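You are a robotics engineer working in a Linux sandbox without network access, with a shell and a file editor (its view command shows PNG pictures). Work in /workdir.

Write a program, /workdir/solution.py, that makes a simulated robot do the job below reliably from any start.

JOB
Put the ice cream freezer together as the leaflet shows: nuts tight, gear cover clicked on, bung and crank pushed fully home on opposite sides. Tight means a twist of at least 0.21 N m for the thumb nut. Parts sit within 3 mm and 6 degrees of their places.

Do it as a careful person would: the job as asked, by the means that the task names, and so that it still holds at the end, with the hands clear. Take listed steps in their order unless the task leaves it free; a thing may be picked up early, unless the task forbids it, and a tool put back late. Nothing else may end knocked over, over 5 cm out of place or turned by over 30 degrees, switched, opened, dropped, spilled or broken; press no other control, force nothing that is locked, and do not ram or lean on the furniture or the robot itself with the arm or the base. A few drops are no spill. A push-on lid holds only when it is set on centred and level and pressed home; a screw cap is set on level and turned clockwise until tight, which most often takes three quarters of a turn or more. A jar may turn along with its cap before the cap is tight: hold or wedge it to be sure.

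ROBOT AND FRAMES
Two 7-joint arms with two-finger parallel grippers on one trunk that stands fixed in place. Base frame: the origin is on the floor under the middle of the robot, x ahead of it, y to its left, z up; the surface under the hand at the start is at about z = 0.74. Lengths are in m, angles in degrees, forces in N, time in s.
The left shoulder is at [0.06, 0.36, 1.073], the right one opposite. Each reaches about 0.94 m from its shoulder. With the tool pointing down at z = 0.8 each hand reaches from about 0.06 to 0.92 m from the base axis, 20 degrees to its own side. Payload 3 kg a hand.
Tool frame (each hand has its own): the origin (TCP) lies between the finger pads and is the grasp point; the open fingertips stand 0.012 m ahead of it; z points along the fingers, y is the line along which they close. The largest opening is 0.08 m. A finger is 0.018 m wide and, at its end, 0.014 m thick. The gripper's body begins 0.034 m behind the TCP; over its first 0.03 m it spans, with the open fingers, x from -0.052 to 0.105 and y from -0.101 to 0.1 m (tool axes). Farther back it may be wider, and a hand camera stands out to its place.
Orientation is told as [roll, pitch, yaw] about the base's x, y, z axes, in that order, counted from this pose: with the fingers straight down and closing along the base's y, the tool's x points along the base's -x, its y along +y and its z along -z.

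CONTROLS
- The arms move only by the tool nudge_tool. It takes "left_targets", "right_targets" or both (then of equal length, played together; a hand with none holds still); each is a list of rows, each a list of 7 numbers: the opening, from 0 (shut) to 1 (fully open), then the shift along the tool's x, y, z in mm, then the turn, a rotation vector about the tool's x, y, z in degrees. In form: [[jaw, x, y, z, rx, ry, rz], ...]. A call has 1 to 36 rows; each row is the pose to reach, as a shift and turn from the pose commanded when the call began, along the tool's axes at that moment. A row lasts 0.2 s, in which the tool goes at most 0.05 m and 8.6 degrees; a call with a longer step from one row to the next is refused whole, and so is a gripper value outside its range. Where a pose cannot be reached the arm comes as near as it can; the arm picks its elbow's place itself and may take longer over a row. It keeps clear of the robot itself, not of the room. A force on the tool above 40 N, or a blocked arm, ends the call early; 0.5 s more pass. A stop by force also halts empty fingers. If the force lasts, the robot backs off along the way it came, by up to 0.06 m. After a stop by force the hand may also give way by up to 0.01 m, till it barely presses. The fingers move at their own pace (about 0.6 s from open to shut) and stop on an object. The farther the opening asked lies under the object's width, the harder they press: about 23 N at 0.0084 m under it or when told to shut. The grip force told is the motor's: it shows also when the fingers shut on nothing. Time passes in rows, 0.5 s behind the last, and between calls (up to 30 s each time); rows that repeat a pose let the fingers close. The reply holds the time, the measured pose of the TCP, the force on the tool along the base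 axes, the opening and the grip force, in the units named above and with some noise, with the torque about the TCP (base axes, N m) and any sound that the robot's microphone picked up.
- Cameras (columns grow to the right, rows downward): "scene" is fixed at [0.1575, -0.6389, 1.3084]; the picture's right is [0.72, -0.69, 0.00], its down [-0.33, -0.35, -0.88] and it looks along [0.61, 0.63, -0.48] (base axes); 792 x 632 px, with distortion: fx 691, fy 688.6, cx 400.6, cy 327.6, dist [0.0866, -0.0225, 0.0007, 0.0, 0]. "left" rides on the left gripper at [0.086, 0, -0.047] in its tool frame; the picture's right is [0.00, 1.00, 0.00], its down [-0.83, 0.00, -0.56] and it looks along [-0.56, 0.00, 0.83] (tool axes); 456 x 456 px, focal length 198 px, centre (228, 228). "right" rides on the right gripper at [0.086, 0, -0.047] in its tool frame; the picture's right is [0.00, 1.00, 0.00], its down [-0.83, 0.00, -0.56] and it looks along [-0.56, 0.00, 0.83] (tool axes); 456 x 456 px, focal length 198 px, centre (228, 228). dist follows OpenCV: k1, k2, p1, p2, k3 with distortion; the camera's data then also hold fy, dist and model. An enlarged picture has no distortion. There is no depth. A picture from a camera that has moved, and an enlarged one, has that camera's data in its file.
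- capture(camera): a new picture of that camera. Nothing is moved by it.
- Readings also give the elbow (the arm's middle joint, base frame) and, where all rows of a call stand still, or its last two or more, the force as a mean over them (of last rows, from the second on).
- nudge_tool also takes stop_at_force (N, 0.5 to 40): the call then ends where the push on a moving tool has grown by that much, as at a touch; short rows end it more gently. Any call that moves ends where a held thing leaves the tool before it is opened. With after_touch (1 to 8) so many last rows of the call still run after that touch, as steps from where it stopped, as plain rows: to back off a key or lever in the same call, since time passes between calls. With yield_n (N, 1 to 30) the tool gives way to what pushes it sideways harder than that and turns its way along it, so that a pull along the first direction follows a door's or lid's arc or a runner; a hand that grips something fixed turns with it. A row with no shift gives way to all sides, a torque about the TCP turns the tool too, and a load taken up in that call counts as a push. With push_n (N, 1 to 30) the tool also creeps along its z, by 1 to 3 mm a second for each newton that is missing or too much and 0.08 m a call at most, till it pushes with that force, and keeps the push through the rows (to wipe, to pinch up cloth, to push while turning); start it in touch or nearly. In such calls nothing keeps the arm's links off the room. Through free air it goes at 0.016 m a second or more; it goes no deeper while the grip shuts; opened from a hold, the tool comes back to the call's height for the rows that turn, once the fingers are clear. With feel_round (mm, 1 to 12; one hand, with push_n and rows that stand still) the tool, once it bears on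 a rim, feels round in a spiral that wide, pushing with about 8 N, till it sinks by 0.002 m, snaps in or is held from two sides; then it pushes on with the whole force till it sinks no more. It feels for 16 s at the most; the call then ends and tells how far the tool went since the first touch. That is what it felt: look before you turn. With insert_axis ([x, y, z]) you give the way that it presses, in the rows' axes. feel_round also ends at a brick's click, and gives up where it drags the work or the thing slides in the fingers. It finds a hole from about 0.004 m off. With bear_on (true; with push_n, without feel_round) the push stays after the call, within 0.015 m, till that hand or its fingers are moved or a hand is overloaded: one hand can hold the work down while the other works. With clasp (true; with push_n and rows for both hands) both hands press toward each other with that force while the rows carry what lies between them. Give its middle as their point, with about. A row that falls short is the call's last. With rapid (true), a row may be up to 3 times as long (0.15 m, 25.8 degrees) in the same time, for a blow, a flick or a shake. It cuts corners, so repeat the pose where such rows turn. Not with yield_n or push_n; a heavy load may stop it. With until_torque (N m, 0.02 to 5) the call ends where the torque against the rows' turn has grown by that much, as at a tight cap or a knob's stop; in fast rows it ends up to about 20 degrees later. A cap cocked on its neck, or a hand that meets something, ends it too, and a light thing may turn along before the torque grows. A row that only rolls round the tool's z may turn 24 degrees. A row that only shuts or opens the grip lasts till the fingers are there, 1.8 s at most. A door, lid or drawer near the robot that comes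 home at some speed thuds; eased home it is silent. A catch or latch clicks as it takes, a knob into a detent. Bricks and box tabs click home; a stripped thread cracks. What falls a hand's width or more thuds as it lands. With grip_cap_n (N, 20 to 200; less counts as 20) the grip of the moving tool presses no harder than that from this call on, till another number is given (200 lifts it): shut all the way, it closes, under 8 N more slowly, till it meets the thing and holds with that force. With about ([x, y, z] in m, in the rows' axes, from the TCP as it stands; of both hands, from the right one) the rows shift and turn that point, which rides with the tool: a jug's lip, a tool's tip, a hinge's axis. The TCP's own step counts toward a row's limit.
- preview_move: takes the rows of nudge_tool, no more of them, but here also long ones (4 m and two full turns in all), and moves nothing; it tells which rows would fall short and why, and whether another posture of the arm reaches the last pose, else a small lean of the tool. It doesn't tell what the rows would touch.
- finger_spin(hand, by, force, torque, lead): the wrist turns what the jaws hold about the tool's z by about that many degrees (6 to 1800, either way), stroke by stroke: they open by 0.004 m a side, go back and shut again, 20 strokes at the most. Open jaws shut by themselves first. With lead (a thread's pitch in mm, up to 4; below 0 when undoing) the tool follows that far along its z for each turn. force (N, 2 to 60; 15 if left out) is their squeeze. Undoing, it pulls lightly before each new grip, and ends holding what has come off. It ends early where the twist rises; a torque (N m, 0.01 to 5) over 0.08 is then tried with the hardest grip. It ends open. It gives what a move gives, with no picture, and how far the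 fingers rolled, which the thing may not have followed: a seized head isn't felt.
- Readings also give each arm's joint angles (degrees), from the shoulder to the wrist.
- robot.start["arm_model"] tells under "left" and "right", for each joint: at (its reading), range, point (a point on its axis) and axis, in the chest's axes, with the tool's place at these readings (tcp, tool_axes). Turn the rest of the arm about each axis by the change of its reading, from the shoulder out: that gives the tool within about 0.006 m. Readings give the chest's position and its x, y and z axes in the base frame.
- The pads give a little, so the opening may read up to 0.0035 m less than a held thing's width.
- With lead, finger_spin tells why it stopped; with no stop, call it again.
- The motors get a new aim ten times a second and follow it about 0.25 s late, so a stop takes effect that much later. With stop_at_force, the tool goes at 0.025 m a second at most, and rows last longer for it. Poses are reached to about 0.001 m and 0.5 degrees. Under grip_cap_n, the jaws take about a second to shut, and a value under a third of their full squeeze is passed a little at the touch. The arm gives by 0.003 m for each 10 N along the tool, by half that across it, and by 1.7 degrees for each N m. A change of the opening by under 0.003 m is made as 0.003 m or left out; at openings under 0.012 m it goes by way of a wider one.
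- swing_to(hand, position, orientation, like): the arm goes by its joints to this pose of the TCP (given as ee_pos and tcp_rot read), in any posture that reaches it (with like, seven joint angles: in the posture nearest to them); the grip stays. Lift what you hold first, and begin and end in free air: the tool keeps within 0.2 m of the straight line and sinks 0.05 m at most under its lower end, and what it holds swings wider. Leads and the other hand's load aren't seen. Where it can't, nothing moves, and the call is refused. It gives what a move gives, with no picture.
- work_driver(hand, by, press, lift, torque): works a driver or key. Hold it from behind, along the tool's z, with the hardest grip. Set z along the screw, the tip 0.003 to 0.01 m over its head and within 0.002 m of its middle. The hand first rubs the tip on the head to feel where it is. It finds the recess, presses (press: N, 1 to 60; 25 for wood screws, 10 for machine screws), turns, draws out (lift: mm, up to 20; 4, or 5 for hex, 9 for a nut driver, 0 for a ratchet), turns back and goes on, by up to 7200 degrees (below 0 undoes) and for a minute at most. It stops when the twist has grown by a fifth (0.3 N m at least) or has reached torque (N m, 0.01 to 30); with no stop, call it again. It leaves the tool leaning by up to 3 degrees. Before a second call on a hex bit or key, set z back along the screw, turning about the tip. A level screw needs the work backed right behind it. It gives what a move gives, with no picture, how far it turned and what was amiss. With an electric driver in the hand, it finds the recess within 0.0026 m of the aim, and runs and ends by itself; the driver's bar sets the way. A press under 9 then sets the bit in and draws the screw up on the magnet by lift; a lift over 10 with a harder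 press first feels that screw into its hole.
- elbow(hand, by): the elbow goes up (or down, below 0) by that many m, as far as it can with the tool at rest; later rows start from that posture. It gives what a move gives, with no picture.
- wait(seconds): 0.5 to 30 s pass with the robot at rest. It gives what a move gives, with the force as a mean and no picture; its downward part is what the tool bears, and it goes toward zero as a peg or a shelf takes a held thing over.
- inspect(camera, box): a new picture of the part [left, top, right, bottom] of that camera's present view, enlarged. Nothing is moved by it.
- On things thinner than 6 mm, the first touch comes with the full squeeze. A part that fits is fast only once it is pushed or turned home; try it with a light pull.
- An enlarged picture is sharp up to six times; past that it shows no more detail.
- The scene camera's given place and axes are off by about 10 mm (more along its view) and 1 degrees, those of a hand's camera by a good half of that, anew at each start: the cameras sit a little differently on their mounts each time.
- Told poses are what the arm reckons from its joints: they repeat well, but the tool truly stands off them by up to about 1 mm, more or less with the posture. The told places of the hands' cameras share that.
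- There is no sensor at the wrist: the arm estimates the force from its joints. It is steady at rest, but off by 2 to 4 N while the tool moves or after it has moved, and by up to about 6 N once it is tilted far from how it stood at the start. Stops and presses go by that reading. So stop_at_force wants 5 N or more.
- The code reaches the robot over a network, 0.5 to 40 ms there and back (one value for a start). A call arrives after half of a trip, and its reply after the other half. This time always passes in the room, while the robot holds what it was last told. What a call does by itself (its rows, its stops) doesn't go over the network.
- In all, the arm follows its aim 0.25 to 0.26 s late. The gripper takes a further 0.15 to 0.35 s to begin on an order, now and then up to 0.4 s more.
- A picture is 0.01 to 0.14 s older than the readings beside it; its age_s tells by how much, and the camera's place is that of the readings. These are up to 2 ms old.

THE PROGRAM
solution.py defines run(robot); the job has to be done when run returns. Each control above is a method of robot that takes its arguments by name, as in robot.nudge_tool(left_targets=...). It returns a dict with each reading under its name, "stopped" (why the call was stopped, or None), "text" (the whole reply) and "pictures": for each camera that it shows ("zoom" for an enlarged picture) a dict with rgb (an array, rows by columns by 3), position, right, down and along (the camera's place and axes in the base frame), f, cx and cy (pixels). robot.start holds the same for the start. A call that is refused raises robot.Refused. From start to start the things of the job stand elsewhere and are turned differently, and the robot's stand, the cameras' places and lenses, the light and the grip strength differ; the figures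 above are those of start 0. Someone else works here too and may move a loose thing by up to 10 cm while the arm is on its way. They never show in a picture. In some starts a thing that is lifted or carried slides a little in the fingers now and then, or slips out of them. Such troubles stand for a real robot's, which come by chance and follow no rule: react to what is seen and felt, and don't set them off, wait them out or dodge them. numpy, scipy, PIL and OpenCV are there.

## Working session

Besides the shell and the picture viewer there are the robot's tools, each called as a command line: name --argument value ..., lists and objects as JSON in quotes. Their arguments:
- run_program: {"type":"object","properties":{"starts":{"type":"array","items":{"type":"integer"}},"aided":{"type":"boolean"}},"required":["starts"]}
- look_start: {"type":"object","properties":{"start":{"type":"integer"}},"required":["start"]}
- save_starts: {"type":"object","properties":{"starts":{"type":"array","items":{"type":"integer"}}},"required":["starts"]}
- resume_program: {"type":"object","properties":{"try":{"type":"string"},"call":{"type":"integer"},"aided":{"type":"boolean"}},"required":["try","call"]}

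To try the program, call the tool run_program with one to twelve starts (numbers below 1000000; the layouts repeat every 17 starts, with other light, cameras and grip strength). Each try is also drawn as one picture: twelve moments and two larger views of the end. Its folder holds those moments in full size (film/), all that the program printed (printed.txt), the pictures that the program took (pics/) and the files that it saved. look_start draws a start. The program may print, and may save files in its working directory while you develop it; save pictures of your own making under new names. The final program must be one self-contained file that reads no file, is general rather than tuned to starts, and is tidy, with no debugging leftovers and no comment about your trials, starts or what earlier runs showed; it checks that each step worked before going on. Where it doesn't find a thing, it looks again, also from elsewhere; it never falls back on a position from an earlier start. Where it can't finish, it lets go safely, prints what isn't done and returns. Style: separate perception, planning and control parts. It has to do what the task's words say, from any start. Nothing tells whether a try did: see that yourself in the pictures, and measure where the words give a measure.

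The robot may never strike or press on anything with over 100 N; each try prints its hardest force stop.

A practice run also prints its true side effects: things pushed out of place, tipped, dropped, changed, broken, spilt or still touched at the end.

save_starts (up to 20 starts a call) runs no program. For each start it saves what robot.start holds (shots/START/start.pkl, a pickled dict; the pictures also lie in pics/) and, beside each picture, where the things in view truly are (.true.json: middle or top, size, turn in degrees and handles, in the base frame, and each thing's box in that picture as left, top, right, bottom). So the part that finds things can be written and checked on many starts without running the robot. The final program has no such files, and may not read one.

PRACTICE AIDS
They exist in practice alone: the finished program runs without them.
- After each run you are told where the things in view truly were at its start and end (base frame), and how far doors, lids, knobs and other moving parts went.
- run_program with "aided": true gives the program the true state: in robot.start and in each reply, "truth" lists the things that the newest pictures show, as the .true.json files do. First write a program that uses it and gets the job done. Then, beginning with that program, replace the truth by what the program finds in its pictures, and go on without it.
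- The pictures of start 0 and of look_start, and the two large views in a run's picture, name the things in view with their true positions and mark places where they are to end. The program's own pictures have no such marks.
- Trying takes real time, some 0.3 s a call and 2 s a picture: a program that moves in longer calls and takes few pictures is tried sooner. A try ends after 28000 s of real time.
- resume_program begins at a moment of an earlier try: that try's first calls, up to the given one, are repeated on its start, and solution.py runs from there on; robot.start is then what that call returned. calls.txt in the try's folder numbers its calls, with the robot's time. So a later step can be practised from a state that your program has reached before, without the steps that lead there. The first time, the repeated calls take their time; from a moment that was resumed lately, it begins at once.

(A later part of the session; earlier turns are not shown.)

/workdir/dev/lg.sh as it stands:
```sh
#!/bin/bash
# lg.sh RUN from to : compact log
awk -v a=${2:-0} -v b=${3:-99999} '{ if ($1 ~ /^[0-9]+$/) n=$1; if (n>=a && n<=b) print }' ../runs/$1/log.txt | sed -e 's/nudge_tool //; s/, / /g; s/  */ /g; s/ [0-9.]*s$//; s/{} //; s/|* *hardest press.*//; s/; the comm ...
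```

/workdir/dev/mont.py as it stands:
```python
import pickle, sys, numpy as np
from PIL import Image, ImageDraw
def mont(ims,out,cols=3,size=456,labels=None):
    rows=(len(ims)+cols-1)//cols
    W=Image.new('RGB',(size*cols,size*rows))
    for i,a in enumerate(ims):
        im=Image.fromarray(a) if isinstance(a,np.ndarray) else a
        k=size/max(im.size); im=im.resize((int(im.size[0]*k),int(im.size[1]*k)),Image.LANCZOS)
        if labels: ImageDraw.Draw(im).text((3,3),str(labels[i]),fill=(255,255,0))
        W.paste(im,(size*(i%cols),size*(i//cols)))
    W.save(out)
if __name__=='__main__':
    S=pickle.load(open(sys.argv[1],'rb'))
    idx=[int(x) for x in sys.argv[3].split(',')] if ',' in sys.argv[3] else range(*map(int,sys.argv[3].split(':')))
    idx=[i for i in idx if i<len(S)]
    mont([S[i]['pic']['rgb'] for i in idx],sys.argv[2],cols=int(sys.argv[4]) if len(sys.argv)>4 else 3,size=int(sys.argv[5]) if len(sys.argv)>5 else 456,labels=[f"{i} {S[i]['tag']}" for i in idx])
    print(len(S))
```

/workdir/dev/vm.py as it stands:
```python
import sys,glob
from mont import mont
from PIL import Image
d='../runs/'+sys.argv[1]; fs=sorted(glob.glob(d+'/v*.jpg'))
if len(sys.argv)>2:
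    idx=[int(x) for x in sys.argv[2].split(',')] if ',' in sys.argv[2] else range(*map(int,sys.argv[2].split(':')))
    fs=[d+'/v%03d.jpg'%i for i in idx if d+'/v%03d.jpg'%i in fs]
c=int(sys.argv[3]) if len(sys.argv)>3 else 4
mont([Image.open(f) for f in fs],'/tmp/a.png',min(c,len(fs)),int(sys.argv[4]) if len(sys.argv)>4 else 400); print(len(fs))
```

run_program --starts '[43,44,47,50]'

```text
start 43: the program ran to its end; ended at 778 s after 447 calls; force stops 0; side effects: none; picture: runs/032_start43/film.png
truly, at the start (base frame, m): wooden freezer tub middle [0.805, 0.082, 0.839], turned -97.0 degrees; cream can middle [0.951, 0.278, 0.81], turned -92.0 degrees; dasher middle [0.778, 0.322, 0.841], turned -83.0 degrees; can lid middle [0.649, 0.325, 0.754], turned -96.0 degrees; gear frame middle [0.775, -0.149, 0.755], turned -90.0 degrees; drive gear middle [0.57, 0.434, 0.751], turned -92.0 degrees; freezer crank middle [0.709, -0.24, 0.752], turned -63.0 degrees; wooden bung middle [0.561, 0.25, 0.75], turned -100.0 degrees; gear cover middle [0.839, -0.3, 0.761], turned 3.0 degrees; thumb nut middle [0.558, 0.128, 0.747], turned -11.0 degrees; thumb nut middle [0.614, 0.124, 0.747], turned 11.0 degrees
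truly, at the end (base frame, m): wooden freezer tub middle [0.672, 0.057, 0.839], turned -134.0 degrees; cream can middle [0.674, 0.059, 0.824], turned 180.0 degrees; can lid middle [0.674, 0.059, 0.9], turned -96.0 degrees; gear frame middle [0.65, 0.034, 0.933], turned -134.0 degrees; freezer crank middle [0.581, -0.036, 0.903], turned -134.0 degrees; wooden bung middle [0.751, 0.138, 0.845], turned -134.0 degrees; gear cover middle [0.674, 0.059, 0.956], turned 3.0 degrees; thumb nut middle [0.6, 0.132, 0.935], turned -18.0 degrees; thumb nut middle [0.748, -0.013, 0.935], turned 44.0 degrees
ALL DONE

start 44: the program ran to its end; ended at 537 s after 323 calls; force stops 8, the hardest at 94 N; side effects: none; picture: runs/032_start44/film.png
truly, at the start (base frame, m): wooden freezer tub middle [0.794, 0.096, 0.839], turned -75.0 degrees; cream can middle [0.801, 0.306, 0.81], turned -92.0 degrees; dasher middle [0.784, 0.479, 0.841], turned -116.0 degrees; can lid middle [0.678, 0.329, 0.754], turned -98.0 degrees; gear frame middle [0.749, -0.135, 0.755], turned -89.0 degrees; drive gear middle [0.567, 0.42, 0.751], turned -93.0 degrees; freezer crank middle [0.713, -0.326, 0.752], turned -122.0 degrees; wooden bung middle [0.614, 0.133, 0.75], turned -72.0 degrees; gear cover middle [0.882, -0.268, 0.761], turned -8.0 degrees; thumb nut middle [0.579, 0.184, 0.747], turned -2.0 degrees; thumb nut middle [0.575, 0.062, 0.747], turned -24.0 degrees
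truly, at the end (base frame, m): wooden freezer tub middle [0.682, 0.048, 0.839], turned -147.0 degrees; cream can middle [0.685, 0.05, 0.836], turned -118.0 degrees; dasher middle [0.675, 0.038, 0.863], turned 127.0 degrees; can lid middle [0.663, 0.023, 0.904], turned -116.0 degrees; gear frame middle [0.625, 0.034, 0.929], turned 142.0 degrees; drive gear middle [0.567, 0.42, 0.751], turned -93.0 degrees; freezer crank middle [0.713, -0.326, 0.752], turned -122.0 degrees; wooden bung middle [0.776, 0.108, 0.845], turned -147.0 degrees; gear cover middle [0.882, -0.268, 0.761], turned -8.0 degrees; thumb nut middle [0.611, 0.22, 0.747], turned -8.0 degrees; thumb nut middle [0.581, -0.127, 0.747], turned -92.0 degrees
239 ['frame'] the tub is not where it should be
250 ['frame'] the tub is not where it should be
274 ['first nut'] the tub is not where it should be
277 ['first nut'] the right hand was stopped on its way
280 ['first nut'] the right hand was stopped on its way
306 ['first nut'] the tub is not where it should be
308 ['first nut'] the right hand was stopped on its way
310 ['first nut'] the right hand was stopped on its way
312 ['first nut'] the right hand was stopped on its way
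314 ['first nut'] the right hand was stopped on its way
STOP 314 Trouble('the right hand was stopped on its way') ['build:1890', 'persist:1772', 'g:2278', 'recover:1764', 'g:2278', 'set_down:1709', 'travel:1591']
316 ['first nut'] the right hand was stopped on its way
318 ['first nut'] the right hand was stopped on its way

start 47: the program ran to its end; ended at 788 s after 459 calls; force stops 0; side effects: none; picture: runs/032_start47/film.png
truly, at the start (base frame, m): wooden freezer tub middle [0.787, 0.097, 0.839], turned -79.0 degrees; cream can middle [0.802, 0.298, 0.81], turned -99.0 degrees; dasher middle [0.822, 0.452, 0.841], turned -75.0 degrees; can lid middle [0.642, 0.351, 0.754], turned -72.0 degrees; gear frame middle [0.667, -0.161, 0.755], turned -98.0 degrees; drive gear middle [0.634, 0.474, 0.751], turned -91.0 degrees; freezer crank middle [0.628, -0.272, 0.752], turned -73.0 degrees; wooden bung middle [0.557, 0.244, 0.75], turned -108.0 degrees; gear cover middle [0.78, -0.322, 0.761], turned -15.0 degrees; thumb nut middle [0.605, 0.116, 0.747], turned -9.0 degrees; thumb nut middle [0.577, 0.002, 0.747], turned 3.0 degrees
truly, at the end (base frame, m): wooden freezer tub middle [0.671, 0.06, 0.839], turned -134.0 degrees; cream can middle [0.674, 0.062, 0.824], turned -98.0 degrees; can lid middle [0.673, 0.062, 0.9], turned -72.0 degrees; gear frame middle [0.65, 0.038, 0.933], turned -134.0 degrees; freezer crank middle [0.582, -0.033, 0.903], turned -134.0 degrees; gear cover middle [0.674, 0.062, 0.956], turned -14.0 degrees; thumb nut middle [0.598, 0.134, 0.935], turned -56.0 degrees; thumb nut middle [0.748, -0.01, 0.935], turned -2.0 degrees
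ALL DONE

start 50: the program ran to its end; ended at 531 s after 339 calls; force stops 0; side effects: none; picture: runs/032_start50/film.png
truly, at the start (base frame, m): wooden freezer tub middle [0.801, 0.073, 0.839], turned -95.0 degrees; cream can middle [0.818, 0.307, 0.81], turned -102.0 degrees; dasher middle [0.776, 0.457, 0.841], turned -74.0 degrees; can lid middle [0.682, 0.309, 0.754], turned -87.0 degrees; gear frame middle [0.735, -0.138, 0.755], turned -91.0 degrees; drive gear middle [0.626, 0.473, 0.751], turned -64.0 degrees; freezer crank middle [0.66, -0.313, 0.752], turned -80.0 degrees; wooden bung middle [0.564, 0.263, 0.75], turned -68.0 degrees; gear cover middle [0.898, -0.302, 0.761], turned -4.0 degrees; thumb nut middle [0.606, 0.141, 0.747], turned 19.0 degrees; thumb nut middle [0.605, 0.084, 0.747], turned -35.0 degrees
truly, at the end (base frame, m): wooden freezer tub middle [0.668, 0.053, 0.839], turned -134.0 degrees; dasher middle [0.671, 0.054, 0.855], turned -134.0 degrees; can lid middle [0.67, 0.054, 0.9], turned -98.0 degrees; gear frame middle [0.648, 0.029, 0.933], turned -133.0 degrees; drive gear middle [0.626, 0.473, 0.751], turned -64.0 degrees; freezer crank middle [0.66, -0.313, 0.752], turned -80.0 degrees; wooden bung middle [0.746, 0.134, 0.845], turned -134.0 degrees; gear cover middle [0.898, -0.302, 0.761], turned -4.0 degrees; thumb nut middle [0.548, 0.182, 0.747], turned 22.0 degrees; thumb nut middle [0.745, -0.017, 0.941], turned -3.0 degrees
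198 ['frame'] the load slipped out of the right hand
200 ['frame'] the frame is not where it should be
258 ['first nut'] the first nut is not where it should be
271 ['first nut'] the first nut is not where it should be
280 ['first nut'] the first nut is not where it should be
291 ['first nut'] the first nut is not where it should be
302 ['first nut'] the first nut is not where it should be
314 ['first nut'] the first nut is not where it should be
323 ['first nut'] the first nut is not where it should be
334 ['first nut'] the first nut is not where it should be
STOP 334 Trouble('the first nut is not where it should be') ['build:1890', 'persist:1773', 'g:2278', 'fit:1901', 'secure:2130', 'tighten:2166', 'see_nut:2157']
```

```bash
cd /workdir/dev; grep -E '^#' ../runs/032_start44/log.txt | cut -c1-200 | sed -n 14,200p
```

```text
#  agree bung [0.95 0.95]   [614.2 133.4 740. ] rot [ -0.    0.  -72.2] v4
#  agree bung [0.92 0.95]  left [ 1.6 -0.8 21.4] rot [179.6 -35.3  -0.2] v5
## [30] set_down bung [569.1 256.1 740. ] rot [   0.     0.  -102.6]
#  agree bung [0.93 0.95]   [568.5 255.9 740. ] rot [   0.     0.  -102.6] v6
## [36] grip first nut left [574.8  61.3 753.5] rot [-180.    0. -180.]
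#  agree first nut [0.96 0.95]   [575.4  61.6 740. ] rot [0. 0. 0.] v7
#  agree first nut [0.96 0.96]  left [ 0.  -0.4 13.3] rot [-179.8   -0.1 -179.8] v8
## [45] set_down first nut [ 590. -120.  740.] rot [0. 0. 0.]
#  agree first nut [0.94 0.96]   [ 590.1 -119.6  740. ] rot [0. 0. 0.] v9
## [51] grip second nut left [578.4 183.5 753.5] rot [-180.    0.  150.]
#  agree second nut [0.96 0.92]   [579.4 183.6 740. ] rot [-0.  0.  0.] v10
#  agree second nut [0.96 0.94]  left [ 1.  -0.1 13.7] rot [-179.5   -0.8  150.2] v11
## [60] set_down second nut [610. 220. 740.] rot [0. 0. 0.]
#  agree second nut [0.96 0.92]   [610.9 219.8 740. ] rot [-0. -0.  0.] v12
## [66] grip tub left [721.3 140.7 890. ] rot [-180.     0.    59.5]
#  agree tub [0.7  0.88]   [793.7  98.7 740. ] rot [  0.   -0.  -75.4] v13
#  agree tub [0.81 0.87]   [699.6  88.  740. ] rot [ -0.   -0.  -53.2] v14
## [77] grip tub left [720.4   6.6 890. ] rot [180.    0.   14.3]
#  agree tub [0.7 0.9]   [699.3  87.5 740. ] rot [ -0.    0.  -53.7] v15
#  agree tub [0.89 0.88]   [697.3  72.8 740. ] rot [ -0.    0.  -62.8] v16
#  agree tub [0.85 0.87]   [697.4  70.5 741.1] rot [ -0.2  -0.2 -62.5] v17
## [93] grip bung left [571.4 268.5 756.5] rot [-180.   -40.  -102.6]
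#  agree bung [0.95 0.95]   [568.9 255.6 740. ] rot [  -0.     0.  -103.1] v18
#  agree bung [0.9  0.95]  left [-2.7 -0.4 22.8] rot [-179.6  -45.4   -1.6] v19
#  agree bung [0.86 0.97]  left [-2.6 -0.7 22.8] rot [-179.8  -45.8   -0.8] v20
#  agree tub [0.89 0.96]   [696.6  72.5 740. ] rot [ -0.    0.  -62.7] v22
#  agree bung [0.87 0.97]  left [-2.7 -0.8 22.6] rot [-179.9  -45.2   -0.3] v24
#  agree tub [0.82 0.94]   [696.5  72.1 740.8] rot [ -0.2  -0.2 -62.6] v26
## [112] release bung [-2.   1.7 -0.1] rot [ 0.1  0.5 -0.2]
#  agree tub [0.89 0.92]   [706.5  56.  740.6] rot [ -0.1  -0.1 -63.6] v28
#  agree bung [0.78 0.71]  tub [-109.7    0.2   94.8] rot [ 0.1  0.5 -1.3] v30
## [128] DONE bung [-109.7    0.2   94.8] rot [ 0.1  0.5 -1.3] short -0.3 clicks 0
## [128] checkpoint can_128
## [128] grip tub right [752.9 -36.8 919.7] rot [179.9  -0.1 -63.6]
#  agree tub [0.62 0.84]   [706.6  56.1 740. ] rot [ -0.    0.  -64.1] v32
#  agree tub [0.72 0.74]   [670.9  54.8 740. ] rot [  -0.    -0.  -133.3] v33
## [140] grip can left [789.4 349.1 874. ] rot [-180.   -0. -165.]
#  agree can [0.94 0.95]   [801.2 305.2 740. ] rot [-0. -0.  0.] v34
#  agree can [0.94 0.89]  left [  0.3 -43.8 133.9] rot [-179.8   -0.2 -165. ] v35
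#  agree can [0.95 0.82]  left [  0.8 -43.8 133.9] rot [-179.7   -0.4 -165. ] v36
#  agree tub [0.91 0.72]   [670.4  55.  741. ] rot [  -0.    -0.  -133.3] v38
## [157] release can [0.5 0.9 0.3] rot [ -0.4   0.1 135.1]
#  agree tub [0.82 0.8 ]   [670.9  55.  740.5] rot [   0.1    0.  -133.6] v40
#  agree can [0.92 0.33]  tub [ 1.1  1.3 14.1] rot [ -0.4   0.1 135.1] v42
## [163] DONE can [ 1.1  1.3 14.1] rot [ -0.4   0.1 135.1] short 0.1 clicks 0
## [163] checkpoint dasher_163
## [163] grip dasher left [784.2 479.  927. ] rot [180.   -0.   64.3]
#  agree dasher [0.87 0.97]  block [-0.8 -0.   4. ] rot [-0.   0.   0.2] v44
#  agree dasher [0.87 0.97]  left [ -0.2   0.5 182.3] rot [179.9   0.1   0.7] v45
#  agree dasher [0.87 0.99]  left [  0.2  -0.  182.2] rot [180.   0.  -0.] v46
#  agree tub [0.81 0.75]   [671.2  56.  740.9] rot [   0.    -0.  -133.3] v48
#  agree can [0.71 0.59]  tub [ 1.   1.  13.8] rot [ -0.4   0.1 135.1] v50
## [179] release dasher [-0.2 -0.3 -0.4] rot [  0.2  -0.1 179.9]
#  agree tub [0.9  0.86]   [671.1  56.  741.2] rot [   0.    -0.  -133.3] v52
#  agree dasher [0.86 0.89]  tub [ 1.6  0.3 16.4] rot [  0.2  -0.1 179.7] v54
## [185] DONE dasher [ 1.6  0.3 16.4] rot [  0.2  -0.1 179.7] short -1.6 clicks 0
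## [185] checkpoint lid_185
## [185] grip lid left [678.  328.5 771. ] rot [180.   0.  60.]
#  agree lid [0.96 0.61]   [678.2 328.9 740. ] rot [-0.  0. -0.] v56
#  agree lid [0.96 0.15]  left [-0.4  0.3 30.2] rot [179.8   0.2  60.1] v57
#  agree lid [0.89 0.28]  left [-0.3  0.1 30.3] rot [179.8   0.2  60.1] v58
#  agree tub [0.9  0.82]   [671.   56.  740.8] rot [   0.     0.  -133.3] v60
#  agree dasher [0.77 0.73]  tub [ 1.5  0.9 16.4] rot [  0.2  -0.1 179.8] v62
## [201] release lid [-0.4 -0.3  4.9] rot [ -0.2   0.2 -44.9]
#  agree tub [0.88 0.85]   [670.8  55.5 740.9] rot [   0.1   -0.1 -133.3] v64
#  agree lid [0.93 0.76]  tub [  0.6   0.4 146. ] rot [ -0.2   0.2 134.9] v66
## [213] DONE lid [  0.6   0.4 146. ] rot [ -0.2   0.2 134.9] short 0.0 clicks 0
## [213] checkpoint frame_213
## [213] grip frame right [ 749.2 -152.1  762. ] rot [180.   -0.  -88.6]
#  agree frame [0.8  0.92]   [ 748.1 -102.   740. ] rot [ -0.   -0.  -88.9] v68
#  agree frame [0.68 0.87]  right [-49.5  -0.5  23.8] rot [179.9   4.8  -0.1] v69
#  agree frame [0.5  0.97]  right [-48.8  -0.2  49.4] rot [179.5  22.8  -0.8] v70
#  agree tub [0.89 0.76]   [670.1  53.7 740.8] rot [  -0.    -0.1 -133.4] v72
#  agree frame [0.75 0.97]  right [-38.3   1.6  56.9] rot [178.7  34.7  -1.3] v74
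#  agree tub [0.79 0.76]   [669.   53.  740.5] rot [  -0.    -0.3 -133.3] v76
## [233] release frame [-1.9 -0.2 -2. ] rot [0.2 0.2 0. ]
#  agree tub [0.4  0.88] NO  [676.4  60.1 740.1] rot [   0.    -0.  -133.3] v78
## [239] TROUBLE the tub is not where it should be ['fit', 'verify', 'review', 'see_tub', 'lose']
## [239] checkpoint recover_239
## [242] checkpoint frame_242
## [247] find tub 2 [677.6  60.8 740. ] rot [  -0.     0.  -133.2] [0.47 0.73]
#  agree tub [0.48 0.77] NO  [677.3  61.9 740.7] rot [  -0.1   -0.1 -133.3] v82
## [250] TROUBLE the tub is not where it should be ['fit', 'verify', 'review', 'see_tub', 'lose']
## [250] checkpoint recover_250
## [253] checkpoint frame_253
## [257] find tub 2 [666.2  46.3 740. ] rot [  -0.     0.  -133.1] [0.48 0.59]
#  agree tub [0.56 0.7 ]   [664.4  47.1 742.5] rot [  -0.    -0.5 -133.1] v86
#  agree frame [0.85 0.93]  tub [ -2.2  -0.3 176.3] rot [ 0.2  0.2 -0. ] v88
## [260] DONE frame [ -2.2  -0.3 176.3] rot [ 0.2  0.2 -0. ] short -1.7 clicks 0
## [260] checkpoint firstnut_260
## [260] grip first nut right [ 590.1 -119.6  753.5] rot [180.   0. -75.]
#  agree first nut [0.96 0.91]   [ 589.9 -119.3  740. ] rot [0. 0. 0.] v90
#  agree first nut [0.96 0.96]  right [ 0.6 -1.  12.2] rot [179.7   0.5 -75.5] v91
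#  agree first nut [0.96 0.97]  right [ 1.4 -0.6 11.9] rot [179.4   0.5 -75.3] v92
#  agree tub [0.49 0.8 ] NO  [678.4  60.5 740.1] rot [   0.3   -0.2 -133.2] v94
## [274] TROUBLE the tub is not where it should be ['insert', 'line_up', 'sight', 'see_tub', 'lose']
## [274] checkpoint recover_274
## [276] set_down first nut [ 589.9 -119.3  740. ] rot [0. 0. 0.]
## [277] TROUBLE the right hand was stopped on its way ['_run_module_as_main', '_run_code', 'recover', 'set_down', 'travel']
## [277] checkpoint recover_277
## [279] set_down first nut [ 589.9 -119.3  740. ] rot [0. 0. 0.]
## [280] TROUBLE the right hand was stopped on its way ['_run_module_as_main', '_run_code', 'recover', 'set_down', 'travel']
## [280] checkpoint recover_280
## [281] set_down first nut [ 589.9 -119.3  740. ] rot [0. 0. 0.]
#  agree first nut [0.96 0.92]   [ 589.3 -119.1  740. ] rot [ 0.  0. -0.] v96
## [287] checkpoint firstnut_287
## [292] find tub 2 [681.7  60.  740. ] rot [   0.     0.  -137.1] [0.46 0.68]
## [292] grip first nut right [ 589.3 -119.1  753.5] rot [ 180.    0. -150.]
#  agree first nut [0.96 0.95]   [ 589.7 -119.2  740. ] rot [ 0. -0. -0.] v99
#  agree first nut [0.96 0.95]  right [ 0.1 -0.8 12.6] rot [-179.9    0.4 -150. ] v100
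#  agree first nut [0.95 0.95]  right [ 0.5 -0.1 12.4] rot [ 179.8   -0.1 -149.9] v101
#  agree tub [0.48 0.52] NO  [681.4  59.4 740.8] rot [   0.1   -0.2 -136.9] v103
## [306] TROUBLE the tub is not where it should be ['insert', 'line_up', 'sight', 'see_tub', 'lose']
## [306] checkpoint recover_306
## [307] set_down first nut [ 589.7 -119.2  740. ] rot [ 0. -0. -0.]
## [308] TROUBLE the right hand was stopped on its way ['_run_module_as_main', '_run_code', 'recover', 'set_down', 'travel']
## [308] checkpoint recover_308
## [309] set_down first nut [ 589.7 -119.2  740. ] rot [ 0. -0. -0.]
## [310] TROUBLE the right hand was stopped on its way ['_run_module_as_main', '_run_code', 'recover', 'set_down', 'travel']
## [310] checkpoint recover_310
## [311] set_down first nut [ 589.7 -119.2  740. ] rot [ 0. -0. -0.]
## [312] TROUBLE the right hand was stopped on its way ['_run_module_as_main', '_run_code', 'recover', 'set_down', 'travel']
## [312] checkpoint recover_312
## [313] set_down first nut [ 589.7 -119.2  740. ] rot [ 0. -0. -0.]
## [314] TROUBLE the right hand was stopped on its way ['_run_module_as_main', '_run_code', 'recover', 'set_down', 'travel']
## [314] Traceback (most recent call last):
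## [314] checkpoint recover_314
## [315] set_down first nut [ 589.7 -119.2  740. ] rot [ 0. -0. -0.]
## [316] TROUBLE the right hand was stopped on its way ['_run_code', 'withdraw', 'recover', 'set_down', 'travel']
## [316] checkpoint recover_316
## [317] set_down first nut [ 589.7 -119.2  740. ] rot [ 0. -0. -0.]
## [318] TROUBLE the right hand was stopped on its way ['_run_code', 'withdraw', 'recover', 'set_down', 'travel']
## [323] real s 684
```

View /workdir/runs/032_start44/film.png

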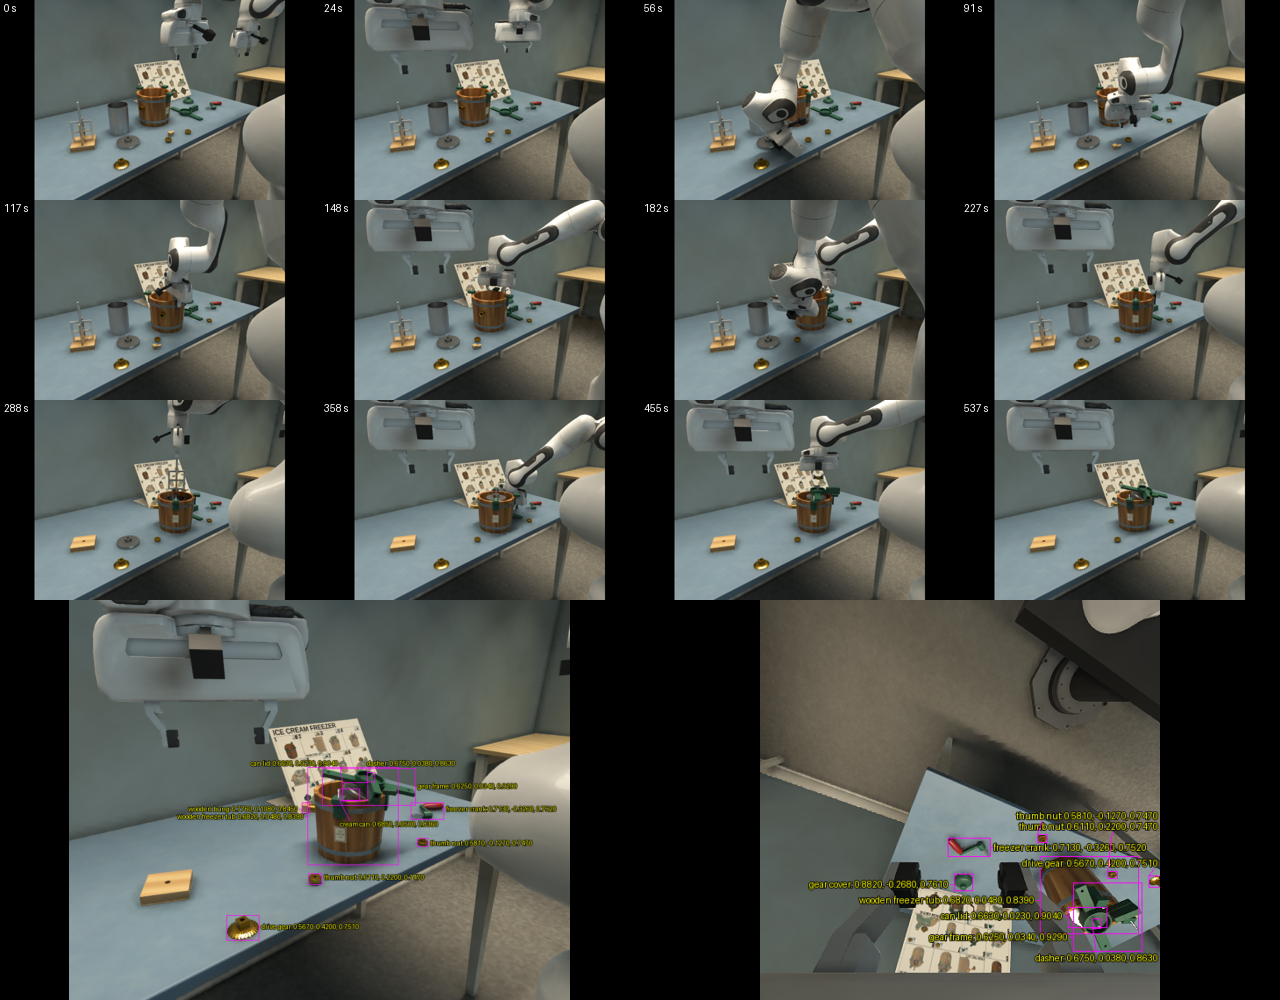

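```bash
cd /workdir/dev; python3 vm.py 032_start44 69,70,71,72,74,75,76,78,79,86,88,94 4 330; ./lg.sh 032_start44 214 281 230 | grep -v '^#'
```

```text
12
214 left 18 [0.8 250.3 -440.8 -111.7 4.1 4.0 -95.1] -> [0.4175 0.4979 1.1219] [0.2 5.0 -24.8] F [1.4 -0.4 0.7] gap 0.0597 0 t 347.4
215 right 20 [0.5 -468.1 178.1 247.0 2.8 -4.6 -66.4] -> [0.7491 -0.151 0.8325] [0.0 0.1 91.5] F [-1.6 2.1 -0.3] gap 0.0403 0 t 352.1
217 right 2 [0.5 0.9 0.1 35.5 -0.0 -0.1 0.4] -> [0.7496 -0.1528 0.7967] [-0.1 -0.3 90.9] F [0.0 2.3 0.5] gap 0.0403 0 t 353.2
218 right 2 [0.5 -0.7 0.6 26.7 -0.1 0.3 -0.2] {'stop_at_force': 10} -> [0.7487 -0.1516 0.7704] [0.1 0.0 91.2] F [0.0 1.2 0.1] gap 0.0403 0 t 354.8
219 right 1 [0.5 0.4 -0.4 8.4 0.1 -0.0 0.1] {'stop_at_force': 10} -> [0.7491 -0.1523 0.7616] [0.1 0.0 91.2] F [-0.3 0.8 1.0] gap 0.0403 0 t 355.6
220 right 2 [0.0 0.0 0.0 0.0 0.0 0.0 0.0] -> [0.7493 -0.1523 0.7616] [0.1 0.0 91.2] F [-0.3 0.5 0.9] gap 0.0218 24 t 356.9
221 right 3 [0.0 0.0 0.0 -10.0 0.0 0.0 0.0] -> [0.7493 -0.1518 0.7723] [0.1 0.2 91.2] F [0.7 0.3 -2.4] gap 0.0218 24 t 358.1
222 right 3 [0.0 0.1 0.0 -20.0 0.0 0.0 0.0] -> [0.7489 -0.1526 0.7915] [0.2 0.2 91.2] F [-0.9 -0.1 -3.5] gap 0.0218 24 t 359.2
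224 right 17 [0.0 -173.4 110.8 -192.3 2.1 -4.7 44.5] -> [0.6349 0.0196 0.9842] [-0.4 -4.9 47.1] F [1.1 1.8 -1.5] gap 0.0218 24 t 363.7
225 right 1 [0.0 0.2 -0.5 0.6 -0.2 0.2 0.4] -> [0.6346 0.019 0.9834] [0.0 -4.9 46.7] F [1.9 2.9 -2.6] gap 0.0218 24 t 364.4
228 right 3 [0.0 13.4 -0.9 -8.2 0.4 -17.8 0.7] -> [0.6258 0.0084 0.9898] [0.0 -22.6 45.6] F [1.1 3.0 -4.6] gap 0.0218 24 t 366.4
229 right 4 [0.0 7.4 0.0 16.8 0.1 -0.1 -0.4] -> [0.623 0.0054 0.9733] [-0.5 -22.5 45.9] F [-7.7 -4.6 2.1] gap 0.0218 24 t 367.7
232 right 2 [0.0 -1.8 -0.9 4.6 0.1 -11.9 -0.0] -> [0.6266 0.0077 0.9687] [-0.6 -34.4 46.5] F [-7.6 -2.2 0.1] gap 0.0218 24 t 369.9
233 right 19 [0.0 16.5 0.2 22.5 0.3 0.0 0.4] {'stop_at_force': 15.0} -> [0.6271 0.0086 0.9416] [-0.9 -34.6 46.2] F [-5.1 -2.3 0.0] gap 0.0218 24 t 374.2
234 right 2 [0.4 0.0 0.0 0.0 0.0 0.0 0.0] -> [0.6271 0.0086 0.9417] [-0.9 -34.5 46.2] F [-1.6 1.1 -0.4] gap 0.0356 0 t 375.9
235 right 2 [0.4 -8.5 -0.2 -12.4 0.0 0.0 0.0] -> [0.6276 0.0089 0.9544] [-0.8 -34.5 45.6] F [-1.1 2.5 0.1] gap 0.0356 0 t 376.9
236 right 2 [0.4 -14.2 -0.3 -20.6 0.0 0.0 0.0] -> [0.628 0.0087 0.981] [-0.9 -34.5 45.7] F [-0.8 1.4 0.5] gap 0.0356 0 t 377.8
237 right 3 [0.8 -46.8 1.8 -29.0 -0.6 14.5 0.5] -> [0.6421 0.0261 1.0308] [0.0 -20.0 45.1] F [0.2 0.1 0.2] gap 0.0597 0 t 379.7
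240 wait right 0 {'seconds': 1} -> [0.6421 0.0261 1.0308] [0.0 -20.0 45.1] F [0.2 0.2 0.2] gap 0.0597 0 t 382.2
241 left 2 [0.9 0.0 0.0 0.0 0.0 0.0 0.0] -> [0.4178 0.4982 1.122] [0.2 4.9 -24.7] F [-0.3 1.4 2.2] gap 0.0716 0 t 383.4
242 right 2 [0.9 0.0 0.0 0.0 0.0 0.0 0.0] -> [0.642 0.0261 1.0309] [0.0 -20.0 45.1] F [0.3 0.2 0.2] gap 0.0716 0 t 385.1
243 right 20 [0.9 467.0 -214.1 -264.8 2.6 24.7 20.1] -> [0.4189 -0.4999 1.1189] [0.2 4.7 24.8] F [0.1 1.5 0.1] gap 0.0716 0 t 389.7
244 left 16 [0.9 -376.9 -241.2 -31.7 9.2 4.6 -69.2] -> [0.6608 0.1204 1.1185] [0.3 10.1 45.5] F [-0.3 -0.3 2.0] gap 0.0716 0 t 393.4
246 left 15 [0.9 -125.3 126.6 -23.2 -10.0 -6.7 115.1] -> [0.6611 0.3004 1.1208] [-0.1 0.1 -70.7] F [0.3 0.2 2.7] gap 0.0716 0 t 397.0
248 left 8 [0.8 -187.4 -58.7 31.4 -0.1 -0.1 4.3] -> [0.6694 0.1037 1.089] [0.2 0.0 -74.3] F [0.1 1.3 0.8] gap 0.0597 0 t 408.3
251 wait right 0 {'seconds': 1} -> [0.4189 -0.4997 1.1188] [0.0 4.9 24.9] F [-0.1 0.5 0.2] gap 0.0716 0 t 410.8
252 left 2 [0.9 0.0 0.0 0.0 0.0 0.0 0.0] -> [0.6693 0.104 1.0888] [0.2 0.0 -74.8] F [0.6 1.0 1.3] gap 0.0716 0 t 411.9
253 right 2 [1.0 0.0 0.0 0.0 0.0 0.0 0.0] -> [0.4189 -0.4996 1.1189] [0.0 4.9 24.9] F [-0.1 0.5 0.2] gap 0.0799 0 t 413.3
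254 left 16 [0.9 17.9 -4.7 -31.2 10.6 6.3 -119.4] -> [0.6598 0.12 1.1199] [0.1 9.9 45.4] F [-0.3 -0.7 0.1] gap 0.0716 0 t 417.0
256 left 15 [0.9 -126.4 126.3 -21.9 -9.9 -6.4 115.1] -> [0.6607 0.2997 1.1187] [0.2 -0.3 -70.6] F [-0.5 0.8 2.3] gap 0.0716 0 t 420.6
258 left 7 [0.8 -155.0 -47.7 53.6 3.6 -19.5 19.2] -> [0.668 0.1385 1.066] [-0.4 -20.0 -89.5] F [-0.7 1.0 0.6] gap 0.0597 0 t 431.5
261 left 16 [0.8 323.3 -246.1 -173.4 -8.8 22.1 -64.5] -> [0.4191 0.4997 1.1193] [0.2 4.8 -24.9] F [-0.1 -0.8 2.3] gap 0.0597 0 t 437.0
262 right 18 [0.6 -339.4 272.6 267.3 3.4 -4.1 -80.0] -> [0.5897 -0.1193 0.8233] [0.4 -0.2 105.1] F [0.0 0.5 0.1] gap 0.0479 0 t 441.2
264 right 2 [0.6 0.1 -0.4 34.8 0.4 0.2 0.1] -> [0.5901 -0.1195 0.7886] [-0.1 0.2 105.1] F [-0.2 0.5 0.9] gap 0.0479 0 t 442.1
265 right 2 [0.6 -0.4 0.2 27.1 -0.1 -0.2 0.1] {'stop_at_force': 10} -> [0.5899 -0.1188 0.762] [-0.1 0.2 105.1] F [1.5 1.3 0.4] gap 0.0479 0 t 443.7
266 right 1 [0.6 0.4 0.1 8.5 -0.1 -0.2 0.1] {'stop_at_force': 10} -> [0.5896 -0.1192 0.7536] [0.1 -0.4 104.7] F [-0.9 0.4 -0.6] gap 0.0479 0 t 444.6
267 right 2 [0.0 0.0 0.0 0.0 0.0 0.0 0.0] -> [0.5897 -0.1189 0.7534] [0.0 -0.4 104.7] F [-0.5 0.3 -0.5] gap 0.0271 23 t 445.9
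268 right 3 [0.0 -0.1 0.0 -10.0 0.0 0.0 0.0] -> [0.5897 -0.119 0.7637] [0.0 -0.4 104.7] F [-1.3 1.4 -0.6] gap 0.0271 24 t 447.0
269 right 3 [0.0 -0.1 0.0 -20.0 0.0 0.0 0.0] -> [0.5896 -0.1192 0.7828] [0.1 -0.4 104.7] F [-0.2 1.6 -0.2] gap 0.0271 24 t 448.2
271 right 13 [0.0 -55.3 -168.8 -193.8 -1.0 0.2 -31.7] -> [0.7387 -0.0241 0.9774] [0.4 -0.3 136.6] F [1.5 1.4 0.7] gap 0.0271 25 t 451.6
272 right 1 [0.0 0.6 -0.6 0.7 -0.4 -0.2 0.2] -> [0.7398 -0.0238 0.9773] [0.9 -0.3 136.5] F [1.9 1.8 0.8] gap 0.0271 24 t 452.3
275 wait right 0 {'seconds': 1} -> [0.7398 -0.024 0.9771] [0.9 -0.3 136.6] F [1.9 1.6 0.8] gap 0.0271 24 t 454.6
276 left 2 [0.9 0.0 0.0 0.0 0.0 0.0 0.0] -> [0.4196 0.4994 1.1192] [0.2 4.9 -24.9] F [-0.5 -0.2 1.6] gap 0.0716 0 t 455.9
277 right 10 [0.0 -43.8 168.9 203.1 0.9 -0.8 31.9] -> [0.665 -0.0704 0.8883] [-3.3 -0.8 119.5] F [-2.3 -1.4 5.0] gap 0.0271 24 t 457.8 stopped in row 7 (right hand): the force on the tool passed its limit at 94 N (the readings are
278 wait right 0 {'seconds': 1} -> [0.6654 -0.07 0.8884] [-3.3 -0.7 119.5] F [0.4 0.7 3.9] gap 0.0271 24 t 459.3 stops so far: 1 the hardest at 94 N
279 left 2 [1.0 0.0 0.0 0.0 0.0 0.0 0.0] -> [0.4195 0.4994 1.1192] [0.2 4.9 -24.9] F [-0.8 -1.0 2.1] gap 0.0795 0 t 460.4 stops so far: 1 the hardest at 94 N
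280 right 6 [0.0 5.8 96.5 106.1 -3.4 0.3 14.8] -> [0.6461 -0.0845 0.8694] [-4.9 -1.3 114.3] F [-0.4 0.3 3.0] gap 0.0271 24 t 461.6 stopped in row 4 (right hand): the force on the tool passed its limit at 88 N (the readings are fro
281 wait right 0 {'seconds': 1} -> [0.646 -0.0846 0.8689] [-5.3 -1.2 114.6] F [-2.9 -1.3 3.7] gap 0.0271 24 t 463.2 stops so far: 2 the hardest at 94 N
```

View /tmp/a.png

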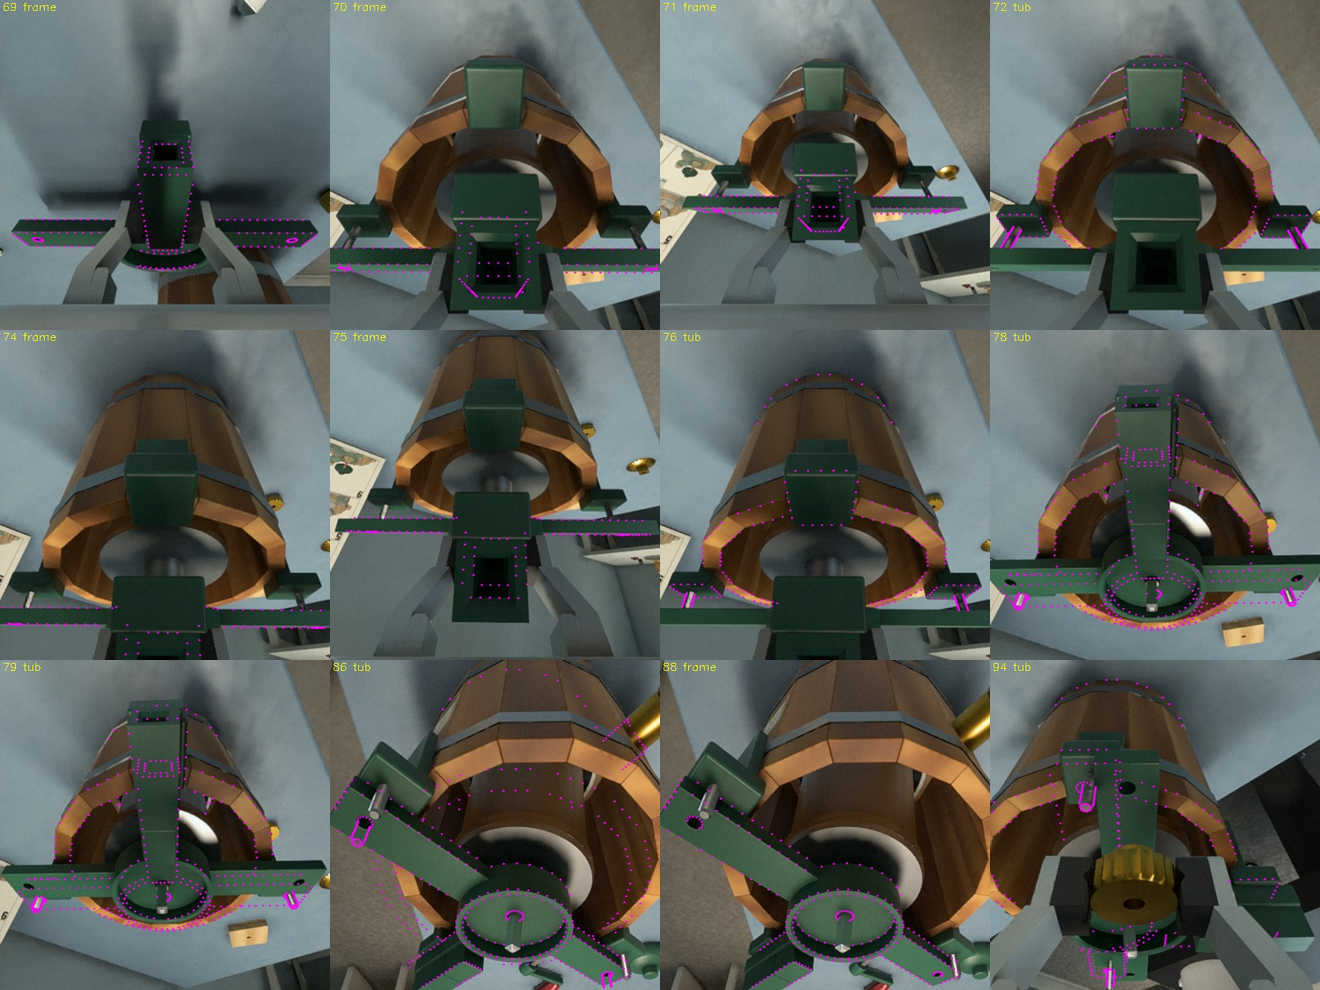

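```bash
cd /workdir/dev; for r in ../runs/0[12][0-9]_* ../runs/03*; do if grep -q "agree frame.* right" $r/log.txt 2>/dev/null; then echo $r $(grep -A12 "grip frame" $r/log.txt | grep -oE "gap 0.02[0-9]+ [0-9]+" | head -1); grep -E "agree frame.* (right|left)" $r/log.txt | cut -c16-90; fi; done; grep -E '^#' ../runs/032_start50/log.txt | cut -c1-200 | sed -n '/checkpoint frame/,/recover_280/p'
```

```text
../runs/031_start37 gap 0.0217 27
[0.89 0.84]  right [-49.2  -0.3  22.7] rot [-179.9    0.7   -0.1] v67
[0.94 0.92]  right [-48.9  -0.3  23.5] rot [-180.     1.8    0.1] v68
[0.94 0.93]  right [-49.   -0.2  23.8] rot [-179.9    1.8    0.2] v72
../runs/031_start38 gap 0.0218 32
[0.87 0.89]  right [-49.9  -0.5  21.8] rot [180.    0.4  -0.4] v64
[0.95 0.94]  right [-49.9  -0.7  21.5] rot [179.8   0.4  -0.2] v65
[0.93 0.93]  right [-49.7  -0.6  21.7] rot [179.9   0.4  -0.2] v69
../runs/031_start39 gap 0.0216 31
[0.91 0.81]  right [-49.8  -0.7  22.4] rot [-179.7    0.7   -0.2] v67
[0.91 0.96]  right [-49.7  -0.5  22.2] rot [-179.7    0.8   -0.1] v68
[0.92 0.96]  right [-49.8  -0.5  22.1] rot [-179.7    0.7   -0.2] v72
../runs/031_start42 gap 0.0214 45
[0.77 0.87]  right [-49.5   0.2  21.2] rot [179.8   0.2   0.3] v73
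[0.58 0.78]  right [-45.7   1.1  29. ] rot [180.    7.1   0.1] v74
[0.76 0.94]  right [-46.8   0.5  28.5] rot [179.9   8.1   0.1] v78
../runs/032_start43 gap 0.0218 38
[0.87 0.81]  right [-49.5   0.6  22.1] rot [-179.9    0.6    0. ] v67
[0.92 0.94]  right [-48.2   0.7  22. ] rot [-180.     0.8    0. ] v68
[0.94 0.96]  right [-48.5   0.7  21.8] rot [-180.     0.7    0. ] v72
../runs/032_start44 gap 0.0218 24
[0.68 0.87]  right [-49.5  -0.5  23.8] rot [179.9   4.8  -0.1] v69
[0.5  0.97]  right [-48.8  -0.2  49.4] rot [179.5  22.8  -0.8] v70
[0.75 0.97]  right [-38.3   1.6  56.9] rot [178.7  34.7  -1.3] v74
../runs/032_start47 gap 0.0218 27
[0.9  0.92]  right [-49.7   0.3  22. ] rot [-179.8    0.7    0.1] v69
[0.93 0.96]  right [-48.9   0.3  21.7] rot [-179.8    0.7    0.1] v70
[0.93 0.95]  right [-49.    0.4  21.8] rot [-179.8    0.8    0.1] v74
../runs/032_start50 gap 0.0216 45
[0.71 0.87]  right [-49.6  -0.6  21.5] rot [-179.3    0.     0.1] v64
[0.69 0.8 ]  right [-50.   -1.   22.5] rot [-179.4    0.1    0.3] v68
[0.65 0.89]  right [-49.7  -0.9  22.8] rot [-179.5    0.1    0.3] v69
[0.72 0.89]  right [-49.6  -1.   22.7] rot [-179.5    0.2    0.3] v73
## [187] checkpoint frame_187
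## [187] grip frame right [ 735.1 -154.7  762. ] rot [-180.     0.   -90.5]
#  agree frame [0.88 0.89]   [ 738.3 -104.8  740. ] rot [  0.   -0.  -90.3] v63
#  agree frame [0.71 0.87]  right [-49.6  -0.6  21.5] rot [-179.3    0.     0.1] v64
## [198] TROUBLE the load slipped out of the right hand ['fit', 'insert', 'travel', 'follow', 'play']
## [198] checkpoint recover_198
## [200] TROUBLE the frame is not where it should be ['_run_module_as_main', '_run_code', 'recover', 'lose']
## [202] checkpoint frame_202
## [206] find frame 2 [ 740.9 -111.7  740. ] rot [ -0.   0. -90.] [0.49 0.77]
## [206] grip frame right [ 740.9 -161.7  762. ] rot [180.   0. -90.]
#  agree frame [0.82 0.88]   [ 742.9 -110.6  740. ] rot [  0.   -0.  -90.4] v67
#  agree frame [0.69 0.8 ]  right [-50.   -1.   22.5] rot [-179.4    0.1    0.3] v68
#  agree frame [0.65 0.89]  right [-49.7  -0.9  22.8] rot [-179.5    0.1    0.3] v69
#  agree tub [0.8  0.77]   [671.5  52.  739.8] rot [   0.2   -0.1 -133.5] v71
#  agree frame [0.72 0.89]  right [-49.6  -1.   22.7] rot [-179.5    0.2    0.3] v73
#  agree tub [0.83 0.74]   [671.6  52.  740.2] rot [   0.2   -0.  -133.5] v75
## [225] release frame [-0.5 -0.2 -0.1] rot [0.  0.3 0.3]
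#  agree tub [0.8  0.69]   [671.4  51.7 739.6] rot [  -0.2    0.  -132.8] v77
#  agree frame [0.83 0.73]  tub [ -0.4   0.4 178.2] rot [0.  0.3 0.2] v79
## [231] DONE frame [ -0.4   0.4 178.2] rot [0.  0.3 0.2] short 0.2 clicks 0
## [231] checkpoint firstnut_231
## [231] grip first nut right [ 569.2 -120.3  753.5] rot [180.  -0. -75.]
#  agree first nut [0.96 0.93]   [ 573.3 -119.9  740. ] rot [-0. -0.  0.] v81
#  agree first nut [0.95 0.94]  right [-0.1 -3.  13. ] rot [-179.6   -0.9  -75.7] v82
#  agree first nut [0.98 0.96]  right [ 0.7 -3.  12.8] rot [-179.9   -1.   -75.6] v83
#  agree tub [0.83 0.76]   [672.7  55.9 740.5] rot [  -0.1    0.2 -133. ] v85
#  agree first stud [0.97 0.  ]  tub [  0.3 103.9   0.1] rot [0. 0. 0.] v87
#  agree first nut [0.98 0.96]  right [ 0.6 -3.3 12.6] rot [-179.8   -1.1  -75.7] v89
#  agree tub [0.88 0.73]   [672.7  56.  740.6] rot [  -0.1    0.1 -133. ] v91
#  agree first stud [0.95 0.  ]  tub [  0.3 103.9   0.2] rot [ 0.  0. -0.] v93
## [250] release first nut [0.4 0.  5.7] rot [ -0.3  -0.2 164.9]
#  agree first nut [0.96 0.92]  tub [  4.7 105.9 192.9] rot [ -0.3  -0.2 164.9] v95
#  agree first nut [0.26 0.79] NO tub [  4.4 106.  192.5] rot [ -0.3  -0.2 164.9] v96
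## [258] TROUBLE the first nut is not where it should be ['fit', 'secure', 'tighten', 'see_nut', 'lose']
## [258] checkpoint recover_258
## [262] checkpoint firstnut_262
#  agree tub [0.78 0.78]   [665.5  51.5 739. ] rot [  -0.3   -0.3 -133. ] v97
#  agree first nut [0.92 0.93]  tub [  0.1 104.  194.5] rot [ 0. -0.  0.] v99
#  agree first nut [0.96 0.92]  tub [ -0.9 106.3 195.6] rot [ 0. -0.  0.] v101
#  agree first nut [0.46 0.75] NO tub [ -0.4 107.7 198.4] rot [ 0. -0.  0.] v102
## [271] TROUBLE the first nut is not where it should be ['fit', 'secure', 'tighten', 'see_nut', 'lose']
## [271] checkpoint recover_271
## [274] checkpoint firstnut_274
#  agree tub [0.81 0.83]   [669.4  58.3 741. ] rot [  -0.6   -0.1 -133. ] v103
#  agree first nut [0.93 0.94]  tub [  0.6 103.1 193.8] rot [-0. -0. -0.] v105
#  agree first nut [0.34 0.8 ] NO tub [  0.4 101.6 191.5] rot [-0. -0. -0.] v107
## [280] TROUBLE the first nut is not where it should be ['fit', 'secure', 'tighten', 'see_nut', 'lose']
## [280] checkpoint recover_280
```

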